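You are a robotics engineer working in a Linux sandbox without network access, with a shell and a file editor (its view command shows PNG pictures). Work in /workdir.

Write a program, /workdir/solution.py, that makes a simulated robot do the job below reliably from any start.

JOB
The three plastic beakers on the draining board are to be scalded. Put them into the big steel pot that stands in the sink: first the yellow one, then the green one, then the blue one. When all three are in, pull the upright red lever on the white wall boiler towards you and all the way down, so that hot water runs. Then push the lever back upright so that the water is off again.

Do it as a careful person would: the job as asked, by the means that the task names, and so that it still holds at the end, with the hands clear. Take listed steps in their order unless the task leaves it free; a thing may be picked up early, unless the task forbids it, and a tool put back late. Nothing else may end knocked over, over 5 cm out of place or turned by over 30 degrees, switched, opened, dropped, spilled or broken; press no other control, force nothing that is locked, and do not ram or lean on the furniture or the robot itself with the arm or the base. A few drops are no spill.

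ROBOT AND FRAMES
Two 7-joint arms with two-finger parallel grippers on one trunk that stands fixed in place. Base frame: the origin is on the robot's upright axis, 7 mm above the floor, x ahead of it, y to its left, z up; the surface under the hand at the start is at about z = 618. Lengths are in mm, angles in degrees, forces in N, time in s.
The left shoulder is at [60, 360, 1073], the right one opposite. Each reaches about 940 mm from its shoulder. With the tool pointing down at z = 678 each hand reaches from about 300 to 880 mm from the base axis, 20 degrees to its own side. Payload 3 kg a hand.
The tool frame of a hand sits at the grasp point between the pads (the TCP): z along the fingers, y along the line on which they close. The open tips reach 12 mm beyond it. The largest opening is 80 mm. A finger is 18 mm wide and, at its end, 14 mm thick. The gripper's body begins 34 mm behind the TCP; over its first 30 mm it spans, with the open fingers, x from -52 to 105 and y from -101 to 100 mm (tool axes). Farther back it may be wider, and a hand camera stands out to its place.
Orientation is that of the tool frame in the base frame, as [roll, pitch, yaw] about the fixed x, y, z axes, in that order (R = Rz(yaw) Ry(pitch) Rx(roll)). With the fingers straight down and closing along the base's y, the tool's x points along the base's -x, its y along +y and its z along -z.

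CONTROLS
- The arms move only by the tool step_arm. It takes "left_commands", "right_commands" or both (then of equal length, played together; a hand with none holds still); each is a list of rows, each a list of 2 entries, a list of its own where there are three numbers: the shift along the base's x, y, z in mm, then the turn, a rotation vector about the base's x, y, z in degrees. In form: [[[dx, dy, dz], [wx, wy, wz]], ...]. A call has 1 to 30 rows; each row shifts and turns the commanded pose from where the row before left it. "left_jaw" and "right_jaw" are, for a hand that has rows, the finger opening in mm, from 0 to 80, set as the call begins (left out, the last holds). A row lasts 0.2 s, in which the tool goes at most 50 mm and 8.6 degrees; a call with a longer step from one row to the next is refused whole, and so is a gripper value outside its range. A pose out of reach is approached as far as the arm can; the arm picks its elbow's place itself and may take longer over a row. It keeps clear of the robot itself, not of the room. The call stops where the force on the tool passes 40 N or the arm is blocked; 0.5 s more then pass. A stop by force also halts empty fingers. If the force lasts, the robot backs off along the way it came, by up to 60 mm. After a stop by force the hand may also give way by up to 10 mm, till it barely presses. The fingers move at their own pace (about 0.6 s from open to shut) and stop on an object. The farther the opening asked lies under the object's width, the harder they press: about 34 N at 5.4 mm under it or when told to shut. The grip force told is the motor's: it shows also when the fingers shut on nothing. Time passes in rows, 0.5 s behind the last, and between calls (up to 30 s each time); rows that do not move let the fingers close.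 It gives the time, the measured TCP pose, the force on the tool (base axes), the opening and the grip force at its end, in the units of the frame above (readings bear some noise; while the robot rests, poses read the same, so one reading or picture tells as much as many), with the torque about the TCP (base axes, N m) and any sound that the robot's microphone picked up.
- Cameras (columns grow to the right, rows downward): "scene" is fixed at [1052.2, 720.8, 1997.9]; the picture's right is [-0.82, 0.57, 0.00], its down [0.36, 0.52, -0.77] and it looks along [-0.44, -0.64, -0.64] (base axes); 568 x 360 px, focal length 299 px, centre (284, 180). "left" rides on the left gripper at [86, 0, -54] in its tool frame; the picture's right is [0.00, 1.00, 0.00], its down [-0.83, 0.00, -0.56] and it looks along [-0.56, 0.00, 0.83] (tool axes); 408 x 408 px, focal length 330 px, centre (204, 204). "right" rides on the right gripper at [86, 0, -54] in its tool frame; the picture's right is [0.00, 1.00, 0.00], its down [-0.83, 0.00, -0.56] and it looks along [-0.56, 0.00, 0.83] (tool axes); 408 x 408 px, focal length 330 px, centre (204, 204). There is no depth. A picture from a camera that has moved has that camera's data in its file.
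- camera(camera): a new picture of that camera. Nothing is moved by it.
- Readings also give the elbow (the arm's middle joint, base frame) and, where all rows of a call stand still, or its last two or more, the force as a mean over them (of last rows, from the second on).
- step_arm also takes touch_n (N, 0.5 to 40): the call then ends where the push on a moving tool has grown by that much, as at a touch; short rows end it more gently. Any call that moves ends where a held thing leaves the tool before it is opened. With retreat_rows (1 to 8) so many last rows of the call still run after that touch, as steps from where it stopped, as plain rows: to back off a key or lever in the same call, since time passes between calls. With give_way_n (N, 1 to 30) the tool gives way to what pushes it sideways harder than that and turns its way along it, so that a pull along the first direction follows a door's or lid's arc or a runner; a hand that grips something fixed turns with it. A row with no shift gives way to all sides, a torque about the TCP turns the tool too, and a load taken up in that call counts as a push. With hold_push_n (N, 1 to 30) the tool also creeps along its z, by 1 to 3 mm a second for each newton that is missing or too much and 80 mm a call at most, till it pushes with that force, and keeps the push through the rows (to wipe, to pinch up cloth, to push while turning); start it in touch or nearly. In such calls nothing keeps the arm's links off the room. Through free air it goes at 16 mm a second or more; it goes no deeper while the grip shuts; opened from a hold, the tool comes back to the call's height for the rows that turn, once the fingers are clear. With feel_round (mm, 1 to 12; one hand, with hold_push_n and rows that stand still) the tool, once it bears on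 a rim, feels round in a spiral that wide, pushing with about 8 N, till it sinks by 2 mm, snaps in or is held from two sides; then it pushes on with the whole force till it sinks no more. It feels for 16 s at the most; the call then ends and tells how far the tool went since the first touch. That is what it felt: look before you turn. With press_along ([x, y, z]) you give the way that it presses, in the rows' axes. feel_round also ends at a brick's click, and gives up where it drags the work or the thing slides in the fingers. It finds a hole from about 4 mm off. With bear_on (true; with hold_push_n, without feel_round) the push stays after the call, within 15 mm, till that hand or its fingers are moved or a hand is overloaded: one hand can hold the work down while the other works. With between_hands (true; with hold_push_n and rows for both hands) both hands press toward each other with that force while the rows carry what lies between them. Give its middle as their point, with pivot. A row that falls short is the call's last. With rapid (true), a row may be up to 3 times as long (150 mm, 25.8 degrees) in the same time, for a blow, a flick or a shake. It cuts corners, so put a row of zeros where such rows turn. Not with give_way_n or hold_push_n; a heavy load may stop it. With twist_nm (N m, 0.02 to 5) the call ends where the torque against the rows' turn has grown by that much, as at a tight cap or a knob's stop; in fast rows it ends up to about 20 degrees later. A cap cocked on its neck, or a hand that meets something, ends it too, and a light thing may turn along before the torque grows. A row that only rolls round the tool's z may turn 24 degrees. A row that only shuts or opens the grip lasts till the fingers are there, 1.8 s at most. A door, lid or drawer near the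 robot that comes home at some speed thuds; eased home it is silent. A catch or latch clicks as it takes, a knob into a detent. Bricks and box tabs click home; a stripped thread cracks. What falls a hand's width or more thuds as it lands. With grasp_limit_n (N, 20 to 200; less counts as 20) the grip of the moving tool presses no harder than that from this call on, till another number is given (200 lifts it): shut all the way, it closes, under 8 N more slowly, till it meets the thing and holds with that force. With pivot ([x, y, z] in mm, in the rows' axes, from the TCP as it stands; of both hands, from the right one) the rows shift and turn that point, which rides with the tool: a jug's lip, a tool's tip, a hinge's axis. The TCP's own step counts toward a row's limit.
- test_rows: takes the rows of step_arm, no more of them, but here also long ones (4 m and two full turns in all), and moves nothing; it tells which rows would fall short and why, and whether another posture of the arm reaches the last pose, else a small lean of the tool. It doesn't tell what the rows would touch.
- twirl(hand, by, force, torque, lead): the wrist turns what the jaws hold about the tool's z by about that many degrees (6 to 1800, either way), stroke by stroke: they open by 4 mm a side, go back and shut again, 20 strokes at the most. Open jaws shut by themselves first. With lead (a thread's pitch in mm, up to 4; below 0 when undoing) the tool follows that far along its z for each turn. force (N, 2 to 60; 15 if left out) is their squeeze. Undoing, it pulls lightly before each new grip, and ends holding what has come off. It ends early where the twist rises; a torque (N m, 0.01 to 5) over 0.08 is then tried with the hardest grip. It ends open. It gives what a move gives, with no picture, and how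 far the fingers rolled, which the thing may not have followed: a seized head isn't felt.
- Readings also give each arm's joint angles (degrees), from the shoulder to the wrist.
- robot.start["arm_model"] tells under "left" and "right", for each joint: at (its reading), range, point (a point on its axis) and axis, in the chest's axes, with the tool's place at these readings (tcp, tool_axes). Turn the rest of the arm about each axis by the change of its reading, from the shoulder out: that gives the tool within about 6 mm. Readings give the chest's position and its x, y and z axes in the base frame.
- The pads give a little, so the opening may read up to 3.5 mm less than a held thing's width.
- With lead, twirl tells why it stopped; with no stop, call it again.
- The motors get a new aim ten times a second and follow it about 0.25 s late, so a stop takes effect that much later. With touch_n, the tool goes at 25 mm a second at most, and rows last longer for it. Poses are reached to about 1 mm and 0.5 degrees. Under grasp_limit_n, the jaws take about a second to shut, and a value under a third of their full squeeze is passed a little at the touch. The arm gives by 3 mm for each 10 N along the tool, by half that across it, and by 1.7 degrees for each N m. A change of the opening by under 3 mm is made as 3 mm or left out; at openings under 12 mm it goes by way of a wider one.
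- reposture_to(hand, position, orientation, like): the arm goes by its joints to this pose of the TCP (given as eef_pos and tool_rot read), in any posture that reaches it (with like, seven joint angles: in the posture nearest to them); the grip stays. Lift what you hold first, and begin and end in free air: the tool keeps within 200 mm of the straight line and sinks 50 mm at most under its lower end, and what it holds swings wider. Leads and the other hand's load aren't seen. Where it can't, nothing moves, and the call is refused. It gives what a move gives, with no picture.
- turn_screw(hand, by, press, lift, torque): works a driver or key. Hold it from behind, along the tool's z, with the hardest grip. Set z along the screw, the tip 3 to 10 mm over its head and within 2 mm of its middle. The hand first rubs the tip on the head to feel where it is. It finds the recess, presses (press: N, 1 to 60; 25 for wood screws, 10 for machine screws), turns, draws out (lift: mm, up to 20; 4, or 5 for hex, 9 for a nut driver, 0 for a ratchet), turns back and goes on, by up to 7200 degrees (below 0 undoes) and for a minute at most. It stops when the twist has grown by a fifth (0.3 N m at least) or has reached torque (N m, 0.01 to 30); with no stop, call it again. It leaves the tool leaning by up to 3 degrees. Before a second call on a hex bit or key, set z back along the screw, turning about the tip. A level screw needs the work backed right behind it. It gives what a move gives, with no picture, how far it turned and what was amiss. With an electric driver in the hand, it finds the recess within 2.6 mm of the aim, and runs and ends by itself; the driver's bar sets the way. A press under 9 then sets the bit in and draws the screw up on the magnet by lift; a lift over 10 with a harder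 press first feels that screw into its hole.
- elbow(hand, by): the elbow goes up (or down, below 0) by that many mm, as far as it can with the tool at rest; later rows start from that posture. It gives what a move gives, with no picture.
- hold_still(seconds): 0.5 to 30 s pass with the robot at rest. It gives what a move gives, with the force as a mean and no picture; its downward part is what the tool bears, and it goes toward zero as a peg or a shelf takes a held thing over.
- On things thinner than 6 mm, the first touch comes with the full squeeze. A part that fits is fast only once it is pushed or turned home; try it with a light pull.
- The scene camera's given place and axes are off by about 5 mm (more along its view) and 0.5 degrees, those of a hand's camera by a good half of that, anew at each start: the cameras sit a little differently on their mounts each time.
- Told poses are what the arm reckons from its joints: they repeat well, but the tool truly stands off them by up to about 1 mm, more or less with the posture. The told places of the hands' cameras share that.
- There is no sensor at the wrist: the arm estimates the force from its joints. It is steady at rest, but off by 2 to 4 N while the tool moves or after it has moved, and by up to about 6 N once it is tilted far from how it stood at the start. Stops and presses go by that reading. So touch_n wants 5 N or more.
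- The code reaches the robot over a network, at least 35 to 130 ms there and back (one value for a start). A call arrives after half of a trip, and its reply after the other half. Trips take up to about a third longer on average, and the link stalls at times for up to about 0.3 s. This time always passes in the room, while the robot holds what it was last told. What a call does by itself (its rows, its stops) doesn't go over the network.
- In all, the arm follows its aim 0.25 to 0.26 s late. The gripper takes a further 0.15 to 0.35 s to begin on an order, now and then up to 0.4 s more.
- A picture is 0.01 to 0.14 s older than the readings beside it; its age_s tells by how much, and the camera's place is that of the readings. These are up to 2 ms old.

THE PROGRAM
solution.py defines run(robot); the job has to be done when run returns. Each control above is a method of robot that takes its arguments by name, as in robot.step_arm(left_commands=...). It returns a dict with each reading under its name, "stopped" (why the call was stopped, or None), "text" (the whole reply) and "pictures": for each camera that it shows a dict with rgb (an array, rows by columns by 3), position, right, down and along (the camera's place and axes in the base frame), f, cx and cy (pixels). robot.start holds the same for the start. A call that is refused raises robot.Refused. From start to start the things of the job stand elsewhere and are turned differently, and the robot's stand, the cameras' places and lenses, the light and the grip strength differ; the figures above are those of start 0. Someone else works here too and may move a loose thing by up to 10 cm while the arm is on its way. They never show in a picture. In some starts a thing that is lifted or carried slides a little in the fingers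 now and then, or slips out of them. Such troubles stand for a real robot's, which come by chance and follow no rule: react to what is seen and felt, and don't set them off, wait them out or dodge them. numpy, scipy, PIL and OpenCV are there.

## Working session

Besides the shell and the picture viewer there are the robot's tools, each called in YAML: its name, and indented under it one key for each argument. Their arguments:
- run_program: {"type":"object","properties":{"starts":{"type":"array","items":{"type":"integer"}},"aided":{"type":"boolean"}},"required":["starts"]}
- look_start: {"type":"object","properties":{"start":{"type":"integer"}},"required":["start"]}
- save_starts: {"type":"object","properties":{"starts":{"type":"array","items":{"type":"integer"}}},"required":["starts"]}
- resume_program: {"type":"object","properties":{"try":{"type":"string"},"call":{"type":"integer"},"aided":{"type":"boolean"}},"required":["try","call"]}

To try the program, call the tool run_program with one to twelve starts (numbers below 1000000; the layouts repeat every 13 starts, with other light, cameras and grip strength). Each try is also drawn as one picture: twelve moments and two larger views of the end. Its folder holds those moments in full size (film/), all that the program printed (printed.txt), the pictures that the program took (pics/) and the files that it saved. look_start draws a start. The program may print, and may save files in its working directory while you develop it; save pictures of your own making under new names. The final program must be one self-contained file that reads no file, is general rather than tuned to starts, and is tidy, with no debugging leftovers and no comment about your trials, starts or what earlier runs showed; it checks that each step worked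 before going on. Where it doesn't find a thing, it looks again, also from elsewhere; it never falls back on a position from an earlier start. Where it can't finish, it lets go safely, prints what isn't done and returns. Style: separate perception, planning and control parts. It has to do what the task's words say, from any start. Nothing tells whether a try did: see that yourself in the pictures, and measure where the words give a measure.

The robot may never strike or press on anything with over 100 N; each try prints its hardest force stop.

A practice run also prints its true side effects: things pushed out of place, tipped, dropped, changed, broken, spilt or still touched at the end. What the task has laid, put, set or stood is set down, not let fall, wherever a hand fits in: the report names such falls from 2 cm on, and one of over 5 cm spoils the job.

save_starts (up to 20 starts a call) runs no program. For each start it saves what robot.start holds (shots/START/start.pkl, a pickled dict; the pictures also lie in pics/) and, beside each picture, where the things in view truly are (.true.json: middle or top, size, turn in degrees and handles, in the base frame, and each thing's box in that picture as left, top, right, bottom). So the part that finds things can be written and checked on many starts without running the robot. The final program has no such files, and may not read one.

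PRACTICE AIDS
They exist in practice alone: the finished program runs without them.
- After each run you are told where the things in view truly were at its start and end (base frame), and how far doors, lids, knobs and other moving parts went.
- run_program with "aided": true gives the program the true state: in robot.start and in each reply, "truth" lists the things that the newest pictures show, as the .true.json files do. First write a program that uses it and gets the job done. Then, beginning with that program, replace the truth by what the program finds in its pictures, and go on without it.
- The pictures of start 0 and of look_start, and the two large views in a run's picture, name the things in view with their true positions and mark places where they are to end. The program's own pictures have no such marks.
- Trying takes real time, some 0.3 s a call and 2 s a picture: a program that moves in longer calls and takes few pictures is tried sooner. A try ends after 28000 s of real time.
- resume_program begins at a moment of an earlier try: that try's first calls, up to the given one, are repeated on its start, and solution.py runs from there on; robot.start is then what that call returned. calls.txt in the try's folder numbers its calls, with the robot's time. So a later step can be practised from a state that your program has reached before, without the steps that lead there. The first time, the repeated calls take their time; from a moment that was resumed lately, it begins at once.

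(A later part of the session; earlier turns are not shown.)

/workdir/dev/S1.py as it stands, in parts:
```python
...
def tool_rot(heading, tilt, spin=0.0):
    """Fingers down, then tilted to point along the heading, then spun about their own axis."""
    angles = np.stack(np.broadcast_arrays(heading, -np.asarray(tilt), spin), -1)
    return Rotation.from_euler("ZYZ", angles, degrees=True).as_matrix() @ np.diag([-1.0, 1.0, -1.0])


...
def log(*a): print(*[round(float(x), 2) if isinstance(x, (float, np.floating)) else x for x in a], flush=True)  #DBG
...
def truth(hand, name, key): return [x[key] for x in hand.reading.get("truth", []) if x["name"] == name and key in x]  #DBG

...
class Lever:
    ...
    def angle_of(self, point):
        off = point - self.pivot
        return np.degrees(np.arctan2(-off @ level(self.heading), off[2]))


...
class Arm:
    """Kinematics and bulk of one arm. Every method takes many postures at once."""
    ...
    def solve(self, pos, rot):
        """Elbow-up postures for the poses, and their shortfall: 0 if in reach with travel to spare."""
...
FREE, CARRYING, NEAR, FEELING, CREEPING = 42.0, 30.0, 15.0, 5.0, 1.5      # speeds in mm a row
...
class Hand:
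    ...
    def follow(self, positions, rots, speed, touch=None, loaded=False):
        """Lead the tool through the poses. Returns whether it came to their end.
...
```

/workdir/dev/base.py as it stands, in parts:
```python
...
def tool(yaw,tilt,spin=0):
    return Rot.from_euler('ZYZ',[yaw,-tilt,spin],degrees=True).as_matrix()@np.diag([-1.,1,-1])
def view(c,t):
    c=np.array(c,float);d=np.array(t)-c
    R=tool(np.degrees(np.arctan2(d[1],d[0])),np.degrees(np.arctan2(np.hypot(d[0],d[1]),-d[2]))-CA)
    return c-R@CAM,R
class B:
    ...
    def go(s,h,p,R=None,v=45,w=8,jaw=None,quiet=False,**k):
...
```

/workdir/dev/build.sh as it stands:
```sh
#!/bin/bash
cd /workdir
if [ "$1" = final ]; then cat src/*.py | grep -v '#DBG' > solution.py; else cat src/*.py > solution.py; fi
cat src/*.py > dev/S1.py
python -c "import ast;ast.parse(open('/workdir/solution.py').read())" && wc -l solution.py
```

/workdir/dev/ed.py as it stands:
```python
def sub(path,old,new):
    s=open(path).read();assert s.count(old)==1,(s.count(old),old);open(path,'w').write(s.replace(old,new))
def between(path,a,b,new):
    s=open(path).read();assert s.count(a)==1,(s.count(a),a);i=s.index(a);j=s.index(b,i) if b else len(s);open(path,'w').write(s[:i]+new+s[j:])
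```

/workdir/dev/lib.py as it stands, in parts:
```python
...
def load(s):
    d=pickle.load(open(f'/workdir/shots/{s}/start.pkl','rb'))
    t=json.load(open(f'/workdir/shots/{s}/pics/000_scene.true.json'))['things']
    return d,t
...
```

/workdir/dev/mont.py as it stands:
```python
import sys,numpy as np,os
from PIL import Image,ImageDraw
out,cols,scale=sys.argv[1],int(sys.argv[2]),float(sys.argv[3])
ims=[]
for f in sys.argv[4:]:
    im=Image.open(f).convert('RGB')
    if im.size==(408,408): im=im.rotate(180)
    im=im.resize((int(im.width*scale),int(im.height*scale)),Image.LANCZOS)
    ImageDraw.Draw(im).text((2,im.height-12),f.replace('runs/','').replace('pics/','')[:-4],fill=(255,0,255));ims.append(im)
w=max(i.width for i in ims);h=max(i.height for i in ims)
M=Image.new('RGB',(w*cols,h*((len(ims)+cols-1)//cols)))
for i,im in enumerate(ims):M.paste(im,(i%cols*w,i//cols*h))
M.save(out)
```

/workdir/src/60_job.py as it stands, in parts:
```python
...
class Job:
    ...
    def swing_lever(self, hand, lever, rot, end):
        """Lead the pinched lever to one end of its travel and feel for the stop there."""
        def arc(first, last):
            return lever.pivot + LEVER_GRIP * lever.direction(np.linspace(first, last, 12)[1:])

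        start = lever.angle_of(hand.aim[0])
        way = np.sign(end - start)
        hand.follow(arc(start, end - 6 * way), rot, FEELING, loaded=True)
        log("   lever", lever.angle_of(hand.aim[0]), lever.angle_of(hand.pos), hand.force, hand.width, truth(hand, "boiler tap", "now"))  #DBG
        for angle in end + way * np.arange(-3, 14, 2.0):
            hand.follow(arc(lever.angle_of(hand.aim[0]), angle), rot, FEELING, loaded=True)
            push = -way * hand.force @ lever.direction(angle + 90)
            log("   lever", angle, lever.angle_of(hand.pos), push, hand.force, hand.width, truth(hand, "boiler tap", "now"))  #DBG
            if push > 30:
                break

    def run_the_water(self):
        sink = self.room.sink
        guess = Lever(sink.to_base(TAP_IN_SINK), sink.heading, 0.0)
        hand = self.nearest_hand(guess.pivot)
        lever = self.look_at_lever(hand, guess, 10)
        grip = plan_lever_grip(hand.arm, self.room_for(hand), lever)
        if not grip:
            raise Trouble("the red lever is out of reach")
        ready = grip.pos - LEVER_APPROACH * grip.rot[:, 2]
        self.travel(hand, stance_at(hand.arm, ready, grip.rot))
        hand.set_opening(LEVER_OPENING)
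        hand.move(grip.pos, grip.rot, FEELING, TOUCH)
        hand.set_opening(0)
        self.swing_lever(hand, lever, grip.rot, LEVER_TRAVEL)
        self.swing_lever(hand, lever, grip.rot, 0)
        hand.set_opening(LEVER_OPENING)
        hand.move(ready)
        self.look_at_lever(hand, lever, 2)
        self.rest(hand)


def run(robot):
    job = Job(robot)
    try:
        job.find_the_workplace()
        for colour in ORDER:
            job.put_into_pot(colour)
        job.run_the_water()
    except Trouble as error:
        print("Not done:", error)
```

resume_program:
  try: "009_start0"
  call: 39
  aided: true

```text
start 0: the program ran to its end; ended at 123 s after 37 calls; force stops 0; side effects: juice beaker is still touched; wiper scrap is still touched; picture: runs/018_start0/film.png
truly, at the start (base frame, mm): beaker middle [612.0, -166.0, 939.0], turned -1.0 degrees; stock pot top [809.0, -373.0, 628.0], turned -1.0 degrees; beaker middle [594.0, -41.0, 939.0], turned -1.0 degrees; beaker middle [608.0, 387.0, 939.0], turned -73.0 degrees; boiler tap middle [790.0, -292.0, 1480.0], turned to 0.0 degrees (shut 0.0, open 60.0); pot sink mixer spout middle [981.0, -321.0, 1263.0], turned to -18.0 degrees (shut -80.0, open 80.0); wiper paper roll middle [861.0, 285.0, 991.0], turned -1.0 degrees
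truly, at the end (base frame, mm): beaker middle [542.0, -41.0, 964.0], turned 2.0 degrees; beaker middle [608.0, 387.0, 939.0], turned -73.0 degrees; boiler tap middle [790.0, -292.0, 1480.0], turned to 0.0 degrees (shut 0.0, open 60.0); paper scrap middle [669.0, -38.0, 903.0], its own corners [[734.0, -54.0, 889.0], [735.0, -27.0, 890.0], [602.0, -37.0, 923.0], [627.0, -50.0, 889.0]], 28% lying open; fitting leaflet middle [924.0, 64.0, 889.0], its own corners [[853.0, -39.0, 889.0], [995.0, -38.0, 889.0], [995.0, 167.0, 889.0], [853.0, 166.0, 890.0]], 100% lying open; torn paper towel middle [649.0, 173.0, 896.0], its own corners [[542.0, 18.0, 896.0], [751.0, 12.0, 890.0], [756.0, 326.0, 917.0], [548.0, 334.0, 891.0]], 100% lying open; small carton middle [1070.0, -66.0, 981.0], turned 0.0 degrees; wiper paper roll middle [861.0, 285.0, 991.0], turned -1.0 degrees; small carton middle [1064.0, 77.0, 978.0], turned -4.0 degrees; carton flap middle [1070.0, -35.0, 1081.0], turned to 12.0 degrees (shut 0.0, open 170.0); carton flap middle [1062.0, 45.0, 1078.0], turned to 16.0 degrees (shut 0.0, open 170.0); carton flap middle [1070.0, -97.0, 1077.0], turned to 4.0 degrees (shut 0.0, open 170.0); stock pot middle [808.0, -369.0, 723.0], turned -1.0 degrees; carton flap middle [1066.0, 108.0, 1073.0], turned to 6.0 degrees (shut 0.0, open 170.0); small carton middle [1060.0, 227.0, 976.0], turned 3.0 degrees; pot sink hot tap middle [1015.0, -267.0, 1129.0], turned to 0.0 degrees (shut 0.0, open 120.0)
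truly, parts that move: boiler tap turns from 0 (shut) to 60 (open) degrees: 0 at the start, 0 to 0 on the way, 0 at the end; pot sink mixer spout turns from -80 (shut) to 80 (open) degrees: -18 at the start, -18 to -18 on the way, -18 at the end; carton flap turns from 0 (shut) to 170 (open) degrees: 10 at the start, 10 to 10 on the way, 10 at the end; carton flap turns from 0 (shut) to 170 (open) degrees: 28 at the start, 28 to 28 on the way, 28 at the end; carton flap turns from 0 (shut) to 170 (open) degrees: 16 at the start, 16 to 16 on the way, 16 at the end; carton flap turns from 0 (shut) to 170 (open) degrees: 12 at the start, 12 to 12 on the way, 12 at the end; carton flap turns from 0 (shut) to 170 (open) degrees: 6 at the start, 6 to 6 on the way, 6 at the end; carton flap turns from 0 (shut) to 170 (open) degrees: 4 at the start, 4 to 4 on the way, 4 at the end
84.2 right [563.4, -41.2, 973.6] [32.4, 12.8, 0.5, 118.0, -3.4, 45.6, -54.9] [-1.2, 1.8, -0.2] 35.8 0.1 None []
99.3 left [727.7, -34.1, 919.9] [-15.2, 77.6, 77.1, 71.8, -61.4, 66.0, -129.5] [-0.4, 0.6, 1.5] 0.0 26.6 None []
102.5 left [727.8, -35.1, 906.1] [-14.9, 78.3, 76.0, 71.9, -61.6, 64.8, -129.7] [-0.6, 0.1, 2.3] 0.0 26.1 stopped in row 14 (left hand): the force on the tool changed by as much as was asked; the commanded pose now lies on the row's line, as far along as the tool got []
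t: 102.5
left_eef_pos: [727.8, -35.1, 906.1]
left_tool_rot: [160.1, -0.1, 0.0]
left_contact_force: [-0.6, 0.1, 2.3]
left_wrist_torque: [0.07, -0.13, 0.06]
left_gripper_width: 0.0
left_grip_force: 26.1
left_joint angles: [-14.9, 78.3, 76.0, 71.9, -61.6, 64.8, -129.7]
left_elbow: [384.0, 363.0, 1117.9
pin 562.7 [0.2, 2.0, -0.4] [-2.4, 0.5, 11.7] [([594.0, -40.0, 939.0], []), ([686.0, -41.0, 894.0], [[620.0, -20.0, 902.0]])]
drag 555.7 [2.3, 2.0, -1.4] [-2.9, 1.1, 12.0] [([587.0, -40.0, 945.0], []), ([685.0, -40.0, 899.0], [[632.0, -55.0, 921.0]])]
drag 549.0 [3.3, 1.5, -2.4] [-3.5, 0.6, 12.1] [([581.0, -40.0, 952.0], []), ([684.0, -41.0, 900.0], [[626.0, -41.0, 918.0]])]
drag 542.6 [4.6, 1.4, -3.5] [-4.3, 0.0, 12.3] [([575.0, -40.0, 957.0], []), ([682.0, -39.0, 901.0], [[621.0, -37.0, 922.0]])]
drag 535.5 [5.6, 1.2, -2.7] [-5.8, -0.2, 12.7] [([568.0, -40.0, 963.0], []), ([679.0, -38.0, 902.0], [[618.0, -37.0, 924.0]])]
drag 529.3 [6.6, 0.8, -2.1] [-6.5, 0.1, 12.7] [([562.0, -40.0, 963.0], []), ([675.0, -39.0, 902.0], [[614.0, -37.0, 924.0]])]
drag 522.6 [7.3, 1.2, -2.0] [-7.0, 0.2, 12.7] [([555.0, -40.0, 964.0], []), ([673.0, -38.0, 903.0], [[610.0, -36.0, 923.0]])]
drag 515.8 [9.0, 1.5, -3.4] [-8.0, 0.0, 12.8] [([548.0, -41.0, 964.0], []), ([671.0, -38.0, 903.0], [[606.0, -37.0, 923.0]])]
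drag 509.3 [10.3, 1.9, -2.9] [-8.9, -0.1, 12.7] [([542.0, -41.0, 964.0], []), ([669.0, -38.0, 903.0], [[602.0, -37.0, 923.0]])]
```

```bash
cd /workdir && tail -3 runs/018_start0/calls.txt; python dev/mont.py pics/m.png 3 1.2 $(ls runs/018_start0/pics/*right.png | sed -n '2p;6p;10p'); python - <<'EOF'
from PIL import Image
import numpy as np
im=np.array(Image.open('/workdir/runs/012_start0/pics/058_right.png').convert('RGB').rotate(180).crop((150,150,270,270)).resize((490,490),Image.BICUBIC))
im=(255*(im/255.)**0.45).astype(np.uint8)
M=Image.open('/workdir/pics/m.png');N=Image.new('RGB',(M.width,M.height*2));N.paste(M,(0,0));N.paste(Image.fromarray(im),(0,M.height))
f=Image.open('/workdir/runs/018_start0/film.png');N.paste(f.crop((0,600,1280,1000)).resize((970,303)),(495,M.height));N.save('/workdir/pics/m.png')
EOF
```

```text
74 122.0 s step_arm
75 122.0 s camera
76 123.1 s hold_still
```

View /workdir/pics/m.png

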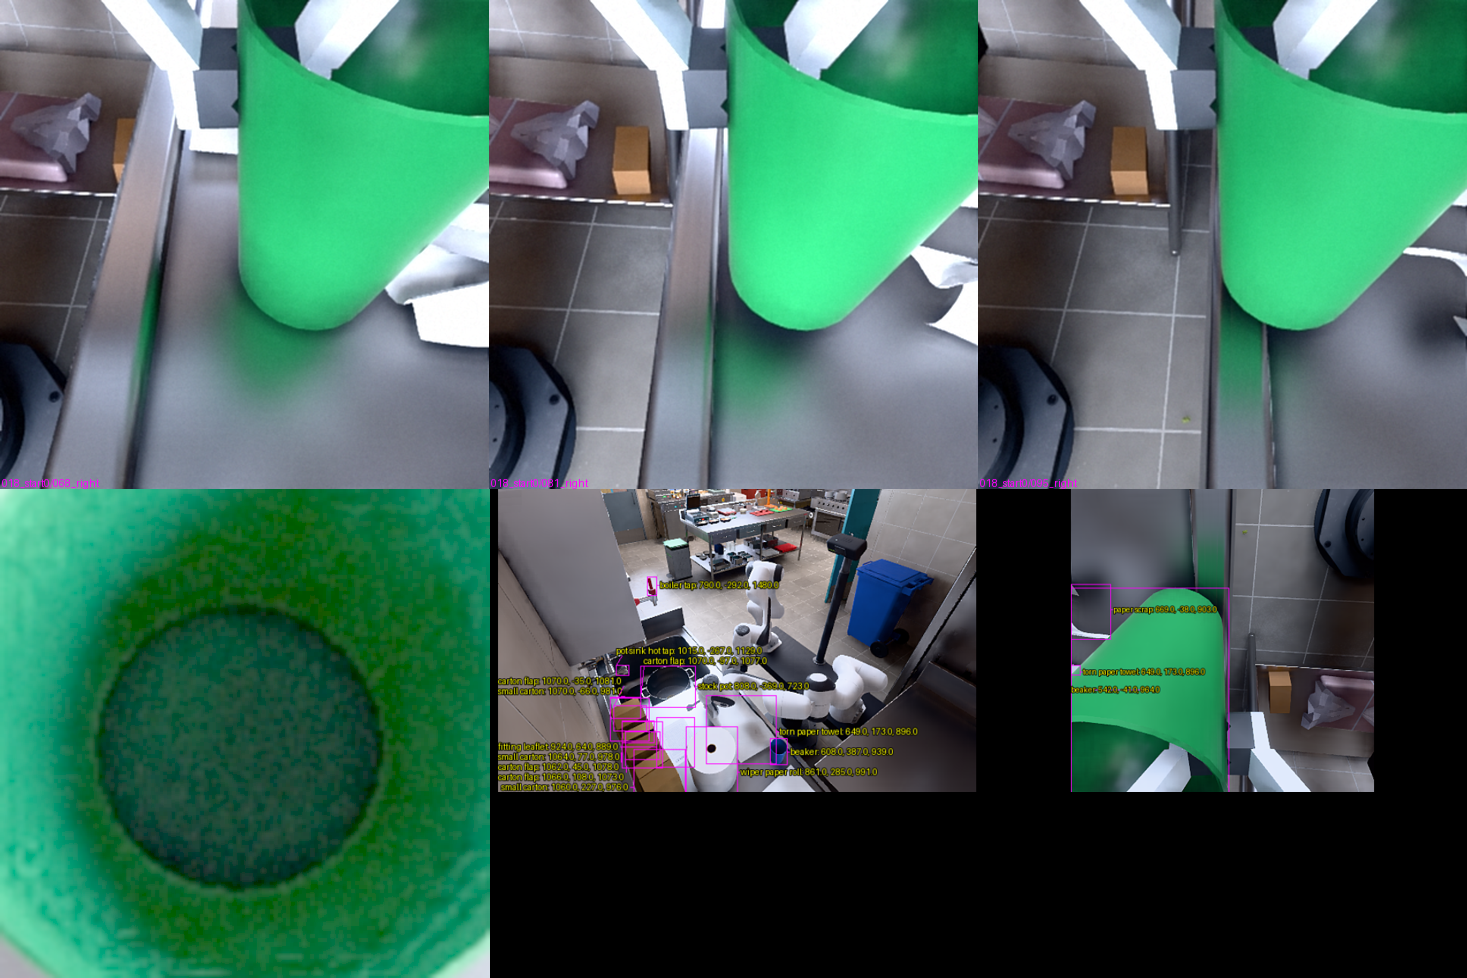

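```bash
cd /workdir && cp dev/base.py solution.py; cat >> solution.py <<'EOF'
def run(robot):
    b=B(robot)
    def tr(tag):
        if b.s['stopped']: print(b.s['stopped'])
        robot.camera(camera='left');b.s=robot.hold_still(seconds=0.5)
        print(tag,b.s['right_gripper_width'],[(x['centre'],x.get('own_corners',[])[2:3]) for x in b.s['truth'] if 'scrap' in x['name'] or (x['name']=='beaker' and abs(x['centre'][1])<100)])
    R=Rot.from_rotvec([-4.5,0,0],degrees=True).as_matrix()@tool(0,0)
    b.go('right',(594,-72,1050),R,jaw=36,quiet=1)
    b.go('right',(594,-72,974),R,v=10,quiet=1)
    b.go('right',(594,-72,974),R,jaw=0,quiet=1)
    b.go('left',(540,300,1200),tool(-60,30),quiet=1)
    b.go('left',*view((640,300,1080),(680,-40,1020)),quiet=1)
    b.go('right',(620,-72,1130),R,v=15,quiet=1);tr('up')
    for a in (60,90,105,120,135,150):
        b.go('right',(660,-72,1130),tool(0,a),v=15,w=5,quiet=1);tr(a)
EOF
```

```text
(no output)
```

resume_program:
  try: "009_start0"
  call: 39
  aided: true

```text
start 0: the program ran to its end; ended at 111 s after 26 calls; force stops 0; side effects: wiper scrap was pushed out of place; juice beaker is still touched; picture: runs/019_start0/film.png
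truly, at the start (base frame, mm): beaker middle [612.0, -166.0, 939.0], turned -1.0 degrees; stock pot top [809.0, -373.0, 628.0], turned -1.0 degrees; beaker middle [594.0, -41.0, 939.0], turned -1.0 degrees; beaker middle [608.0, 387.0, 939.0], turned -73.0 degrees; boiler tap middle [790.0, -292.0, 1480.0], turned to 0.0 degrees (shut 0.0, open 60.0); pot sink mixer spout middle [981.0, -321.0, 1263.0], turned to -18.0 degrees (shut -80.0, open 80.0); wiper paper roll middle [861.0, 285.0, 991.0], turned -1.0 degrees
truly, at the end (base frame, mm): beaker middle [694.0, -44.0, 1160.0], turned -179.0 degrees; beaker middle [608.0, 387.0, 939.0], turned -73.0 degrees; boiler tap middle [790.0, -292.0, 1480.0], turned to 0.0 degrees (shut 0.0, open 60.0); paper scrap middle [751.0, -31.0, 1155.0], its own corners [[742.0, -36.0, 1083.0], [786.0, -70.0, 1114.0], [723.0, -21.0, 1212.0], [771.0, -6.0, 1181.0]], 20% lying open; torn paper towel middle [649.0, 173.0, 896.0], its own corners [[542.0, 18.0, 896.0], [751.0, 12.0, 890.0], [756.0, 326.0, 917.0], [548.0, 334.0, 891.0]], 100% lying open; wiper paper roll middle [861.0, 285.0, 991.0], turned -1.0 degrees; fitting leaflet middle [924.0, 64.0, 889.0], its own corners [[853.0, -39.0, 889.0], [995.0, -38.0, 889.0], [995.0, 167.0, 889.0], [853.0, 166.0, 890.0]], 100% lying open; pot sink hot tap middle [1015.0, -267.0, 1129.0], turned to 0.0 degrees (shut 0.0, open 120.0); carton flap middle [1058.0, 261.0, 1079.0], turned to 28.0 degrees (shut 0.0, open 170.0); carton flap middle [1062.0, 196.0, 1070.0], turned to 10.0 degrees (shut 0.0, open 170.0); carton flap middle [1070.0, -97.0, 1077.0], turned to 4.0 degrees (shut 0.0, open 170.0); carton flap middle [1070.0, -35.0, 1081.0], turned to 12.0 degrees (shut 0.0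, open 170.0); pot sink mixer spout middle [981.0, -321.0, 1263.0], turned to -18.0 degrees (shut -80.0, open 80.0); carton flap middle [1062.0, 45.0, 1078.0], turned to 16.0 degrees (shut 0.0, open 170.0); carton flap middle [1066.0, 108.0, 1073.0], turned to 6.0 degrees (shut 0.0, open 170.0); small carton middle [1060.0, 227.0, 976.0], turned 3.0 degrees
truly, parts that move: boiler tap turns from 0 (shut) to 60 (open) degrees: 0 at the start, 0 to 0 on the way, 0 at the end; pot sink mixer spout turns from -80 (shut) to 80 (open) degrees: -18 at the start, -18 to -18 on the way, -18 at the end; carton flap turns from 0 (shut) to 170 (open) degrees: 28 at the start, 28 to 28 on the way, 28 at the end; carton flap turns from 0 (shut) to 170 (open) degrees: 10 at the start, 10 to 10 on the way, 10 at the end; carton flap turns from 0 (shut) to 170 (open) degrees: 6 at the start, 6 to 6 on the way, 6 at the end; carton flap turns from 0 (shut) to 170 (open) degrees: 16 at the start, 16 to 16 on the way, 16 at the end; pot sink hot tap turns from 0 (shut) to 120 (open) degrees: 0 at the start, 0 to 0 on the way, 0 at the end; carton flap turns from 0 (shut) to 170 (open) degrees: 4 at the start, 4 to 4 on the way, 4 at the end
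up 2.8 [([619.0, -48.0, 1086.0], []), ([654.0, -43.0, 973.0], [[657.0, -19.0, 1041.0]])]
60 2.8 [([692.0, -43.0, 1111.0], []), ([757.0, -30.0, 1052.0], [[746.0, -18.0, 1117.0]])]
90 2.8 [([698.0, -43.0, 1130.0], []), ([758.0, -30.0, 1102.0], [[743.0, -18.0, 1164.0]])]
105 2.8 [([696.0, -43.0, 1140.0], []), ([753.0, -28.0, 1125.0], [[730.0, -17.0, 1184.0]])]
stopped in row 4 (right hand): the arm was blocked; the commanded pose is now the measured one
120 2.8 [([694.0, -45.0, 1154.0], []), ([751.0, -32.0, 1147.0], [[724.0, -21.0, 1205.0]])]
stopped in row 2 (right hand): the arm was blocked; the commanded pose is now the measured one
135 2.8 [([694.0, -44.0, 1155.0], []), ([751.0, -31.0, 1148.0], [[724.0, -20.0, 1206.0]])]
stopped in row 2 (right hand): the arm was blocked (forearm on something outside); the commanded pose is now the measured one
150 2.8 [([694.0, -44.0, 1160.0], []), ([751.0, -31.0, 1155.0], [[723.0, -21.0, 1212.0]])]
```

```bash
cd /workdir && python dev/mont.py pics/m.png 4 0.9 $(ls runs/019_start0/pics/*left.png | tail -7)
```

```text
(no output)
```

View /workdir/pics/m.png

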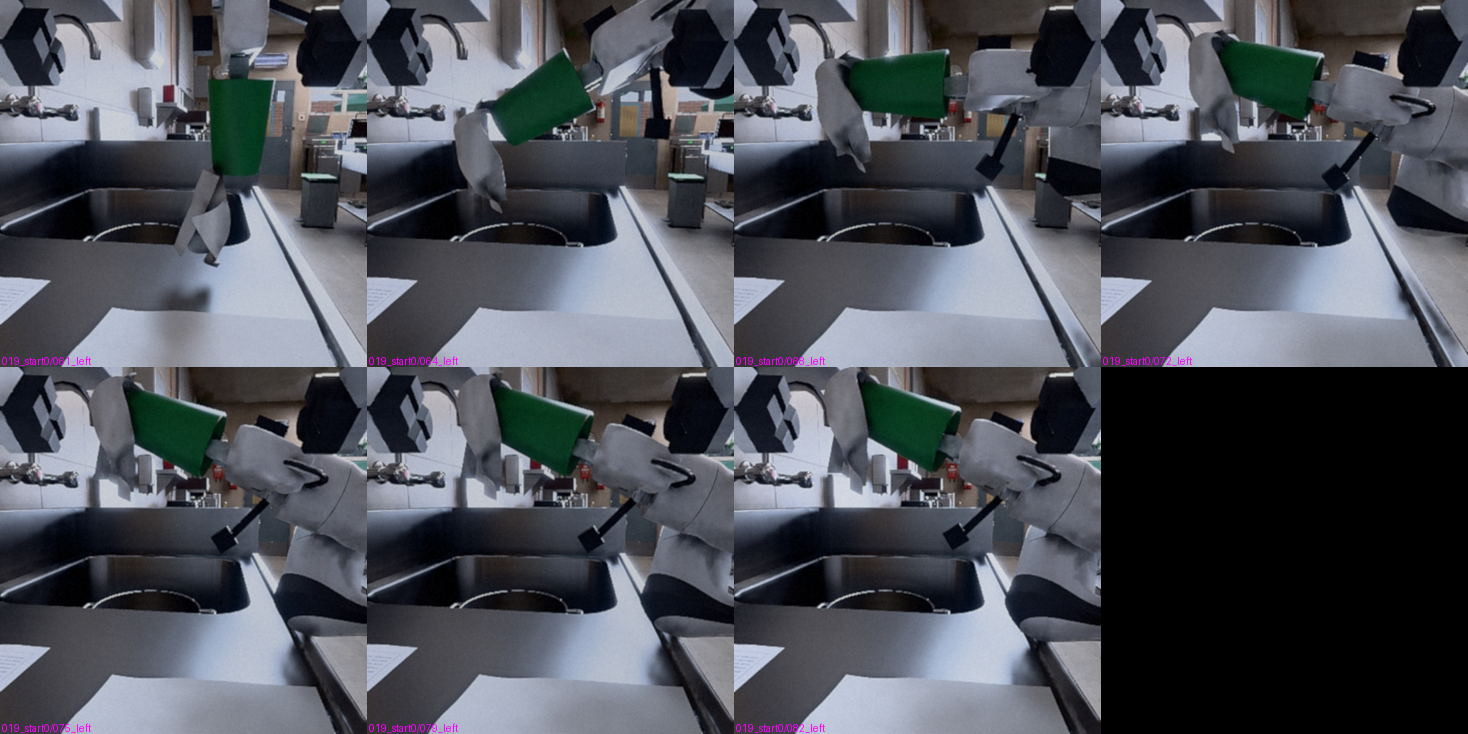

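```bash
cd /workdir && sed -n 46,58p runs/019_start0/calls.txt | tr '\n' ';'; cp dev/base.py solution.py; cat >> solution.py <<'EOF'
def run(robot):
    b=B(robot)
    def tr(tag):
        if b.s['stopped']: print(b.s['stopped'])
        robot.camera(camera='left');b.s=robot.hold_still(seconds=0.5)
        print(tag,b.s['right_joint angles'][6],[(x['centre'],x.get('own_corners',[])[2:3],x.get('top_z')) for x in b.s['truth'] if 'scrap' in x['name'] or (x['name']=='beaker' and abs(x['centre'][1])<100)])
    b.go('left',*view((640,260,1200),(680,-40,1200)),quiet=1)
    b.go('right',(660,-40,1230),tool(0,90,90),v=15,quiet=1);tr('roll')
    for a in (90,105,120,135,150,165):
        b.go('right',(660,-10,1230+(a-90)*1.3),tool(0,a,179),v=15,w=6,quiet=1);tr(a)
EOF
python - <<'EOF'
import sys;sys.path.insert(0,'dev')
from lib import *
from S1 import *
d,t=load(0);a=Arm(d,'right')
for sp in (0,90,-90,179): print(sp,np.degrees(a.solve(np.array([[660,-40,1230.]]),tool_rot(0,90,sp)[None])[0]))
EOF
sed -i 's/tool(0,90,90)/tool(0,90,-90)/; s/tool(0,a,179)/tool(0,a,-179)/' solution.py; grep -h "right_joint" -r runs/019_start0/printed.txt | head -1
```

```text
46 91.2 s camera;47 92.2 s hold_still;48 95.3 s step_arm;49 95.4 s camera;50 96.4 s hold_still;51 100.9 s step_arm;52 101.0 s camera;53 102.0 s hold_still;54 103.2 s step_arm;55 103.2 s camera;56 104.2 s hold_still;57 105.4 s step_arm;58 106.0 s camera;0 [[  32.9    1.1    0.1  115.5 -124.5   41.4  132.5]]
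90 [[  32.9    1.1    0.1  115.5 -124.5   41.4   42.5]]
-90 [[  32.9    1.1    0.1  115.5 -124.5   41.4 -137.5]]
179 [[  32.9    1.1    0.1  115.5 -124.5   41.4  -46.5]]
```

```bash
cd /workdir && sed -i 's/tool(0,90,-90)/tool(0,90,90)/; s/tool(0,a,-179)/tool(0,a,179)/' solution.py
```

```text
(no output)
```

resume_program:
  try: "019_start0"
  call: 53
  aided: true

```text
start 0: the program ran to its end; ended at 123 s after 22 calls; force stops 0; side effects: wiper scrap was pushed out of place; juice beaker is still touched; picture: runs/020_start0/film.png
truly, at the start (base frame, mm): beaker middle [612.0, -166.0, 939.0], turned -1.0 degrees; stock pot top [809.0, -373.0, 628.0], turned -1.0 degrees; beaker middle [594.0, -41.0, 939.0], turned -1.0 degrees; beaker middle [608.0, 387.0, 939.0], turned -73.0 degrees; boiler tap middle [790.0, -292.0, 1480.0], turned to 0.0 degrees (shut 0.0, open 60.0); pot sink mixer spout middle [981.0, -321.0, 1263.0], turned to -18.0 degrees (shut -80.0, open 80.0); wiper paper roll middle [861.0, 285.0, 991.0], turned -1.0 degrees
truly, at the end (base frame, mm): beaker middle [688.0, -38.0, 1313.0], turned 1.0 degrees; beaker middle [608.0, 387.0, 939.0], turned -73.0 degrees; boiler tap middle [790.0, -292.0, 1480.0], turned to 0.0 degrees (shut 0.0, open 60.0); paper scrap middle [758.0, -62.0, 1261.0], its own corners [[793.0, -45.0, 1202.0], [734.0, -43.0, 1210.0], [717.0, -47.0, 1287.0], [741.0, -80.0, 1265.0]], 22% lying open; torn paper towel middle [649.0, 173.0, 896.0], its own corners [[542.0, 18.0, 896.0], [751.0, 12.0, 890.0], [756.0, 326.0, 917.0], [548.0, 334.0, 891.0]], 100% lying open; wiper paper roll middle [861.0, 285.0, 991.0], turned -1.0 degrees; boiler power key middle [870.0, -356.0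, 1450.0], slid to -0.0 (shut 0.0, open 2.0); carton flap middle [1062.0, 196.0, 1070.0], turned to 10.0 degrees (shut 0.0, open 170.0); carton flap middle [1058.0, 261.0, 1079.0], turned to 28.0 degrees (shut 0.0, open 170.0); pot sink mixer spout middle [981.0, -321.0, 1263.0], turned to -18.0 degrees (shut -80.0, open 80.0)
truly, parts that move: boiler tap turns from 0 (shut) to 60 (open) degrees: 0 at the start, 0 to 0 on the way, 0 at the end; pot sink mixer spout turns from -80 (shut) to 80 (open) degrees: -18 at the start, -18 to -18 on the way, -18 at the end; carton flap turns from 0 (shut) to 170 (open) degrees: 28 at the start, 28 to 28 on the way, 28 at the end; carton flap turns from 0 (shut) to 170 (open) degrees: 10 at the start, 10 to 10 on the way, 10 at the end; carton flap turns from 0 (shut) to 170 (open) degrees: 6 at the start, 6 to 6 on the way, 6 at the end; carton flap turns from 0 (shut) to 170 (open) degrees: 16 at the start, 16 to 16 on the way, 16 at the end; pot sink hot tap turns from 0 (shut) to 120 (open) degrees: 0 at the start, 0 to 0 on the way, 0 at the end; carton flap turns from 0 (shut) to 170 (open) degrees: 4 at the start, 4 to 4 on the way, 4 at the end
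roll 30.4 [([698.0, -41.0, 1201.0], [], None), ([746.0, -9.0, 1127.0], [[714.0, 4.0, 1195.0]], 1199.0)]
90 -40.6 [([697.0, -38.0, 1230.0], [], None), ([748.0, -59.0, 1136.0], [[707.0, -45.0, 1201.0]], 1208.0)]
105 -52.3 [([696.0, -38.0, 1259.0], [], None), ([758.0, -59.0, 1179.0], [[712.0, -44.0, 1231.0]], 1250.0)]
120 -135.0 [([692.0, -39.0, 1288.0], [], None), ([763.0, -61.0, 1225.0], [[707.0, -49.0, 1256.0]], 1292.0)]
135 -163.9 [([688.0, -38.0, 1309.0], [], None), ([758.0, -62.0, 1256.0], [[717.0, -47.0, 1283.0]], 1323.0)]
150 -163.8 [([688.0, -38.0, 1311.0], [], None), ([758.0, -62.0, 1258.0], [[717.0, -47.0, 1284.0]], 1325.0)]
165 -164.9 [([688.0, -38.0, 1313.0], [], None), ([758.0, -62.0, 1261.0], [[717.0, -47.0, 1287.0]], 1327.0)]
```

```bash
cd /workdir && python dev/mont.py pics/m.png 4 0.9 $(ls runs/020_start0/pics/*left.png | tail -7)
```

```text
(no output)
```

View /workdir/pics/m.png

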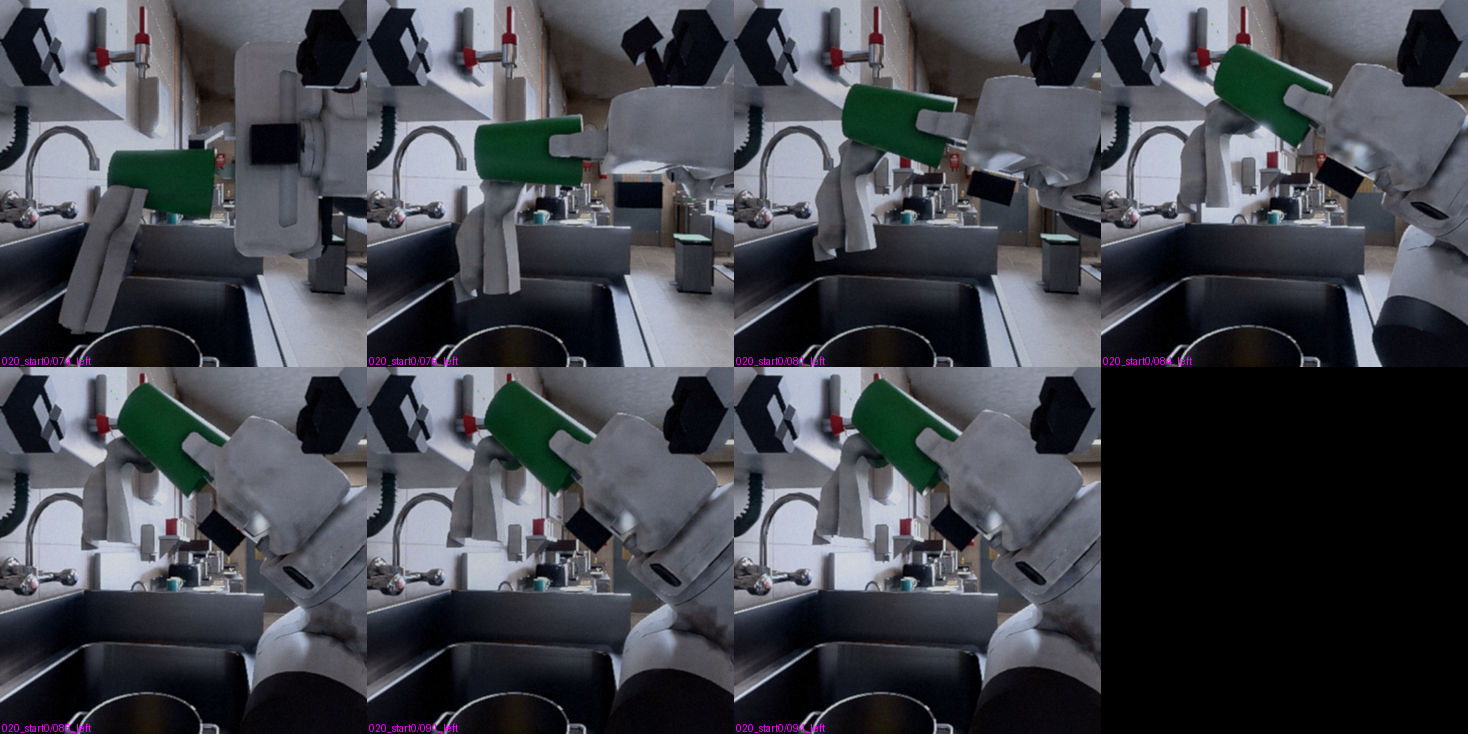

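```bash
cd /workdir && python - <<'EOF'
import sys;sys.path.insert(0,'dev')
from ed import *
between('src/60_job.py','        for angle in end + way * np.arange(-3, 14, 2.0):','    def run_the_water','''        for angle in end + way * np.arange(-3, 18, 1.5):
            before = lever.angle_of(hand.pos)
            free = hand.follow(arc(lever.angle_of(hand.aim[0]), angle), rot, FEELING, loaded=True)
            if not free or way * (lever.angle_of(hand.pos) - before) < 0.4:
                break
        log("   lever", angle, lever.angle_of(hand.pos), hand.force, hand.width, truth(hand, "boiler tap", "now"))  #DBG

''')
sub('src/60_job.py','''        print("Not done:", error)
''','''        print("Not done:", error)
    print("." * 0 + "\\n" * 3000)  #DBG
''')
EOF
dev/build.sh
```

```text
1566 solution.py
```

run_program:
  starts: [1,3,11,14,15,26]
  aided: true

```text
start 1: the program ran to its end; ended at 288 s after 136 calls; force stops 0; side effects: wiper scrap was pushed out of place; picture: runs/021_start1/film.png
truly, at the start (base frame, mm): beaker middle [596.0, -5.0, 948.0], turned 4.0 degrees; stock pot top [809.0, -195.0, 637.0], turned 4.0 degrees; beaker middle [568.0, 118.0, 948.0], turned 4.0 degrees; beaker middle [623.0, 555.0, 948.0], turned -179.0 degrees; boiler tap middle [784.0, -116.0, 1490.0], turned to 0.0 degrees (shut 0.0, open 60.0); wiper paper roll middle [807.0, 465.0, 1001.0], turned 4.0 degrees; torn paper towel middle [605.0, 336.0, 905.0], its own corners [[510.0, 173.0, 906.0], [720.0, 185.0, 900.0], [699.0, 497.0, 926.0], [491.0, 488.0, 900.0]], 100% lying open
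truly, at the end (base frame, mm): beaker middle [845.0, -231.0, 689.0], turned -70.0 degrees; beaker middle [838.0, -141.0, 686.0], turned -37.0 degrees; beaker middle [759.0, -207.0, 688.0], turned 107.0 degrees; boiler tap middle [784.0, -116.0, 1490.0], turned to 0.0 degrees (shut 0.0, open 60.0)
truly, parts that move: boiler tap turns from 0 (shut) to 60 (open) degrees: 0 at the start, 0 to 60 on the way, 0 at the end; pot sink hot tap turns from 0 (shut) to 120 (open) degrees: 0 at the start, 0 to 0 on the way, 0 at the end; pot sink mixer spout turns from -80 (shut) to 80 (open) degrees: -18 at the start, -18 to -18 on the way, -18 at the end; pot sink cold tap turns from 0 (shut) to 120 (open) degrees: 0 at the start, 0 to 0 on the way, 0 at the end; carton flap turns from 0 (shut) to 170 (open) degrees: 4 at the start, 4 to 4 on the way, 4 at the end; carton flap turns from 0 (shut) to 170 (open) degrees: 12 at the start, 12 to 12 on the way, 12 at the end; carton flap turns from 0 (shut) to 170 (open) degrees: 4 at the start, 4 to 4 on the way, 4 at the end; boiler power key slides from 0 (shut) to 2 (open) mm: -0 at the start, -0 to -0 on the way, -0 at the end

start 3: the program ran to its end; ended at 295 s after 145 calls; force stops 0; side effects: wiper scrap was pushed out of place; picture: runs/021_start3/film.png
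truly, at the start (base frame, mm): beaker middle [576.0, 188.0, 952.0], turned -4.0 degrees; stock pot top [760.0, -30.0, 642.0], turned -4.0 degrees; beaker middle [566.0, 314.0, 953.0], turned -4.0 degrees; beaker middle [669.0, 750.0, 952.0], turned 20.0 degrees; boiler tap middle [747.0, 51.0, 1494.0], turned to 0.0 degrees (shut 0.0, open 60.0); paper scrap middle [656.0, 309.0, 915.0], its own corners [[724.0, 283.0, 917.0], [719.0, 329.0, 921.0], [592.0, 323.0, 913.0], [613.0, 295.0, 902.0]], 48% lying open; torn paper towel middle [634.0, 524.0, 909.0], its own corners [[517.0, 376.0, 910.0], [726.0, 358.0, 904.0], [749.0, 670.0, 930.0], [542.0, 691.0, 905.0]], 100% lying open
truly, at the end (base frame, mm): beaker middle [768.0, -76.0, 693.0], turned -104.0 degrees; beaker middle [715.0, -6.0, 691.0], turned 78.0 degrees; beaker middle [811.0, -1.0, 691.0], turned -62.0 degrees; boiler tap middle [747.0, 51.0, 1494.0], turned to 0.0 degrees (shut 0.0, open 60.0)
truly, parts that move: boiler tap turns from 0 (shut) to 60 (open) degrees: 0 at the start, 0 to 60 on the way, 0 at the end; pot sink cold tap turns from 0 (shut) to 120 (open) degrees: 0 at the start, 0 to 0 on the way, 0 at the end; pot sink mixer spout turns from -80 (shut) to 80 (open) degrees: -18 at the start, -18 to -18 on the way, -18 at the end; boiler power key slides from 0 (shut) to 2 (open) mm: -0 at the start, -0 to -0 on the way, -0 at the end; carton flap turns from 0 (shut) to 170 (open) degrees: 16 at the start, 16 to 16 on the way, 16 at the end; boiler stop valve turns from 0 (shut) to 90 (open) degrees: 90 at the start, 90 to 90 on the way, 90 at the end

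start 11: the program ran to its end; ended at 256 s after 119 calls; force stops 0; side effects: wiper scrap was pushed out of place; picture: runs/021_start11/film.png
truly, at the start (base frame, mm): beaker middle [283.0, -501.0, 955.0], turned -50.0 degrees; stock pot top [254.0, -784.0, 644.0], turned -50.0 degrees; beaker middle [366.0, -405.0, 955.0], turned -50.0 degrees; beaker middle [759.0, -186.0, 955.0], turned -30.0 degrees; boiler tap middle [303.0, -718.0, 1496.0], turned to 0.0 degrees (shut 0.0, open 60.0); wiper paper roll middle [787.0, -395.0, 1007.0], turned -50.0 degrees; torn paper towel middle [564.0, -308.0, 912.0], its own corners [[376.0, -327.0, 912.0], [509.0, -489.0, 906.0], [749.0, -289.0, 933.0], [620.0, -126.0, 907.0]], 100% lying open; paper scrap middle [425.0, -474.0, 917.0], its own corners [[454.0, -540.0, 919.0], [483.0, -504.0, 923.0], [391.0, -417.0, 916.0], [385.0, -452.0, 905.0]], 48% lying open; carton flap middle [850.0, -606.0, 1086.0], turned to 10.0 degrees (shut 0.0, open 170.0); carton flap middle [786.0, -666.0, 1089.0], turned to 6.0 degrees (shut 0.0, open 170.0); carton flap middle [736.0, -704.0, 1094.0], turned to 16.0 degrees (shut 0.0, open 170.0); carton flap middle [898.0, -561.0, 1095.0], turned to 28.0 degrees (shut 0.0, open 170.0)
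truly, at the end (base frame, mm): beaker middle [191.0, -768.0, 695.0], turned -16.0 degrees; beaker middle [264.0, -818.0, 695.0], turned 31.0 degrees; beaker middle [273.0, -722.0, 692.0], turned 72.0 degrees; boiler tap middle [303.0, -718.0, 1496.0], turned to 0.0 degrees (shut 0.0, open 60.0); boiler power key middle [307.0, -820.0, 1466.0], slid to -0.0 (shut 0.0, open 2.0); pot sink mixer spout middle [405.0, -882.0, 1279.0], turned to -18.0 degrees (shut -80.0, open 80.0); pot sink hot tap middle [468.0, -872.0, 1145.0], turned to 0.0 degrees (shut 0.0, open 120.0)
truly, parts that move: boiler tap turns from 0 (shut) to 60 (open) degrees: 0 at the start, 0 to 60 on the way, 0 at the end; carton flap turns from 0 (shut) to 170 (open) degrees: 10 at the start, 10 to 10 on the way, 10 at the end; carton flap turns from 0 (shut) to 170 (open) degrees: 6 at the start, 6 to 6 on the way, 6 at the end; carton flap turns from 0 (shut) to 170 (open) degrees: 16 at the start, 16 to 16 on the way, 16 at the end; carton flap turns from 0 (shut) to 170 (open) degrees: 28 at the start, 28 to 28 on the way, 28 at the end; boiler power key slides from 0 (shut) to 2 (open) mm: -0 at the start, -0 to -0 on the way, -0 at the end; pot sink mixer spout turns from -80 (shut) to 80 (open) degrees: -18 at the start, -18 to -18 on the way, -18 at the end; pot sink hot tap turns from 0 (shut) to 120 (open) degrees: 0 at the start, 0 to 0 on the way, 0 at the end

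start 14: the program ran to its end; ended at 258 s after 102 calls; force stops 0; side effects: wiper scrap was pushed out of place; picture: runs/021_start14/film.png
truly, at the start (base frame, mm): beaker middle [484.0, -350.0, 954.0], turned -41.0 degrees; beaker middle [551.0, -242.0, 954.0], turned -41.0 degrees; beaker middle [899.0, 27.0, 954.0], turned 136.0 degrees; boiler tap middle [538.0, -561.0, 1496.0], turned to 0.0 degrees (shut 0.0, open 60.0); pot sink mixer spout middle [665.0, -707.0, 1278.0], turned to -18.0 degrees (shut -80.0, open 80.0); pot sink hot tap middle [725.0, -687.0, 1145.0], turned to 0.0 degrees (shut 0.0, open 120.0); paper scrap middle [620.0, -300.0, 916.0], its own corners [[659.0, -361.0, 919.0], [683.0, -322.0, 923.0], [578.0, -250.0, 915.0], [577.0, -286.0, 904.0]], 48% lying open; carton flap middle [877.0, -593.0, 1092.0], turned to 4.0 degrees (shut 0.0, open 170.0); carton flap middle [918.0, -545.0, 1096.0], turned to 12.0 degrees (shut 0.0, open 170.0)
truly, at the end (base frame, mm): beaker middle [504.0, -694.0, 695.0], turned -23.0 degrees; stock pot top [500.0, -634.0, 643.0], turned -41.0 degrees; beaker middle [553.0, -618.0, 693.0], turned -106.0 degrees; beaker middle [899.0, 27.0, 954.0], turned 136.0 degrees; boiler tap middle [538.0, -561.0, 1496.0], turned to 0.0 degrees (shut 0.0, open 60.0); wiper paper roll middle [966.0, -167.0, 1006.0], turned -41.0 degrees; torn paper towel middle [732.0, -115.0, 911.0], its own corners [[549.0, -163.0, 912.0], [705.0, -303.0, 905.0], [911.0, -67.0, 932.0], [758.0, 74.0, 906.0]], 100% lying open; big paper towel middle [1130.0, 241.0, 912.0], its own corners [[857.0, 140.0, 916.0], [1111.0, -53.0, 918.0], [1397.0, 340.0, 933.0], [1151.0, 535.0, 927.0]], 100% lying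 open; pot sink mixer spout middle [665.0, -707.0, 1278.0], turned to -18.0 degrees (shut -80.0, open 80.0); pot sink hot tap middle [725.0, -687.0, 1145.0], turned to 0.0 degrees (shut 0.0, open 120.0); carton flap middle [1101.0, -312.0, 1094.0], turned to 28.0 degrees (shut 0.0, open 170.0); pot sink cold tap middle [620.0, -807.0, 1145.0], turned to 0.0 degrees (shut 0.0, open 120.0)
truly, parts that move: boiler tap turns from 0 (shut) to 60 (open) degrees: 0 at the start, 0 to 0 on the way, 0 at the end; pot sink mixer spout turns from -80 (shut) to 80 (open) degrees: -18 at the start, -18 to -18 on the way, -18 at the end; pot sink hot tap turns from 0 (shut) to 120 (open) degrees: 0 at the start, 0 to 0 on the way, 0 at the end; carton flap turns from 0 (shut) to 170 (open) degrees: 4 at the start, 4 to 4 on the way, 4 at the end; carton flap turns from 0 (shut) to 170 (open) degrees: 12 at the start, 12 to 12 on the way, 12 at the end; pot sink cold tap turns from 0 (shut) to 120 (open) degrees: 0 at the start, 0 to 0 on the way, 0 at the end; carton flap turns from 0 (shut) to 170 (open) degrees: 4 at the start, 4 to 28 on the way, 28 at the end; boiler stop valve turns from 0 (shut) to 90 (open) degrees: 90 at the start, 90 to 90 on the way, 90 at the end

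start 15: the program ran to its end; ended at 244 s after 118 calls; force stops 0; side effects: wiper scrap was pushed out of place; picture: runs/021_start15/film.png
truly, at the start (base frame, mm): beaker middle [434.0, -577.0, 947.0], turned -39.0 degrees; stock pot top [462.0, -860.0, 636.0], turned -39.0 degrees; beaker middle [496.0, -467.0, 947.0], turned -39.0 degrees; beaker middle [755.0, -134.0, 947.0], turned 138.0 degrees; boiler tap middle [497.0, -785.0, 1489.0], turned to 0.0 degrees (shut 0.0, open 60.0); torn paper towel middle [672.0, -332.0, 904.0], its own corners [[491.0, -388.0, 905.0], [653.0, -521.0, 898.0], [849.0, -277.0, 925.0], [690.0, -143.0, 899.0]], 100% lying open; paper scrap middle [568.0, -522.0, 909.0], its own corners [[609.0, -581.0, 912.0], [631.0, -541.0, 916.0], [524.0, -474.0, 908.0], [525.0, -509.0, 897.0]], 48% lying open; microwave door middle [546.0, 621.0, 1645.0], turned to 0.0 degrees (shut 0.0, open 95.0)
truly, at the end (base frame, mm): beaker middle [405.0, -850.0, 687.0], turned -12.0 degrees; stock pot top [462.0, -860.0, 636.0], turned -39.0 degrees; beaker middle [480.0, -802.0, 684.0], turned -86.0 degrees; beaker middle [509.0, -883.0, 686.0], turned 70.0 degrees; boiler tap middle [497.0, -785.0, 1489.0], turned to 0.0 degrees (shut 0.0, open 60.0); microwave door middle [546.0, 621.0, 1645.0], turned to 0.0 degrees (shut 0.0, open 95.0)
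truly, parts that move: boiler tap turns from 0 (shut) to 60 (open) degrees: 0 at the start, 0 to 60 on the way, 0 at the end; microwave door turns from 0 (shut) to 95 (open) degrees: 0 at the start, 0 to 0 on the way, 0 at the end; pot sink hot tap turns from 0 (shut) to 120 (open) degrees: 0 at the start, 0 to 0 on the way, 0 at the end; pot sink mixer spout turns from -80 (shut) to 80 (open) degrees: -18 at the start, -18 to -18 on the way, -18 at the end; pot sink cold tap turns from 0 (shut) to 120 (open) degrees: 0 at the start, 0 to 0 on the way, 0 at the end; boiler power key slides from 0 (shut) to 2 (open) mm: -0 at the start, -0 to -0 on the way, -0 at the end; boiler stop valve turns from 0 (shut) to 90 (open) degrees: 90 at the start, 90 to 90 on the way, 90 at the end

start 26: the program ran to its end; ended at 227 s after 112 calls; force stops 0; side effects: wiper scrap was pushed out of place; picture: runs/021_start26/film.png
truly, at the start (base frame, mm): beaker middle [587.0, 421.0, 949.0], turned 44.0 degrees; stock pot top [872.0, 414.0, 639.0], turned 44.0 degrees; beaker middle [486.0, 496.0, 950.0], turned 44.0 degrees; beaker middle [193.0, 809.0, 949.0], turned -28.0 degrees; boiler tap middle [802.0, 458.0, 1491.0], turned to 0.0 degrees (shut 0.0, open 60.0); paper scrap middle [550.0, 561.0, 912.0], its own corners [[614.0, 594.0, 914.0], [576.0, 621.0, 918.0], [496.0, 523.0, 910.0], [531.0, 519.0, 900.0]], 48% lying open
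truly, at the end (base frame, mm): beaker middle [914.0, 461.0, 689.0], turned -146.0 degrees; beaker middle [889.0, 375.0, 692.0], turned -51.0 degrees; beaker middle [827.0, 454.0, 687.0], turned 155.0 degrees; boiler tap middle [802.0, 458.0, 1491.0], turned to 0.0 degrees (shut 0.0, open 60.0); torn paper towel middle [374.0, 687.0, 906.0], its own corners [[407.0, 501.0, 907.0], [559.0, 645.0, 901.0], [341.0, 870.0, 928.0], [188.0, 729.0, 902.0]], 100% lying open
truly, parts that move: boiler tap turns from 0 (shut) to 60 (open) degrees: 0 at the start, 0 to 60 on the way, 0 at the end; pot sink cold tap turns from 0 (shut) to 120 (open) degrees: 0 at the start, 0 to 0 on the way, 0 at the end; boiler power key slides from 0 (shut) to 2 (open) mm: -0 at the start, -0 to -0 on the way, -0 at the end; pot sink mixer spout turns from -80 (shut) to 80 (open) degrees: -18 at the start, -18 to -18 on the way, -18 at the end; boiler stop valve turns from 0 (shut) to 90 (open) degrees: 90 at the start, 90 to 90 on the way, 90 at the end
```

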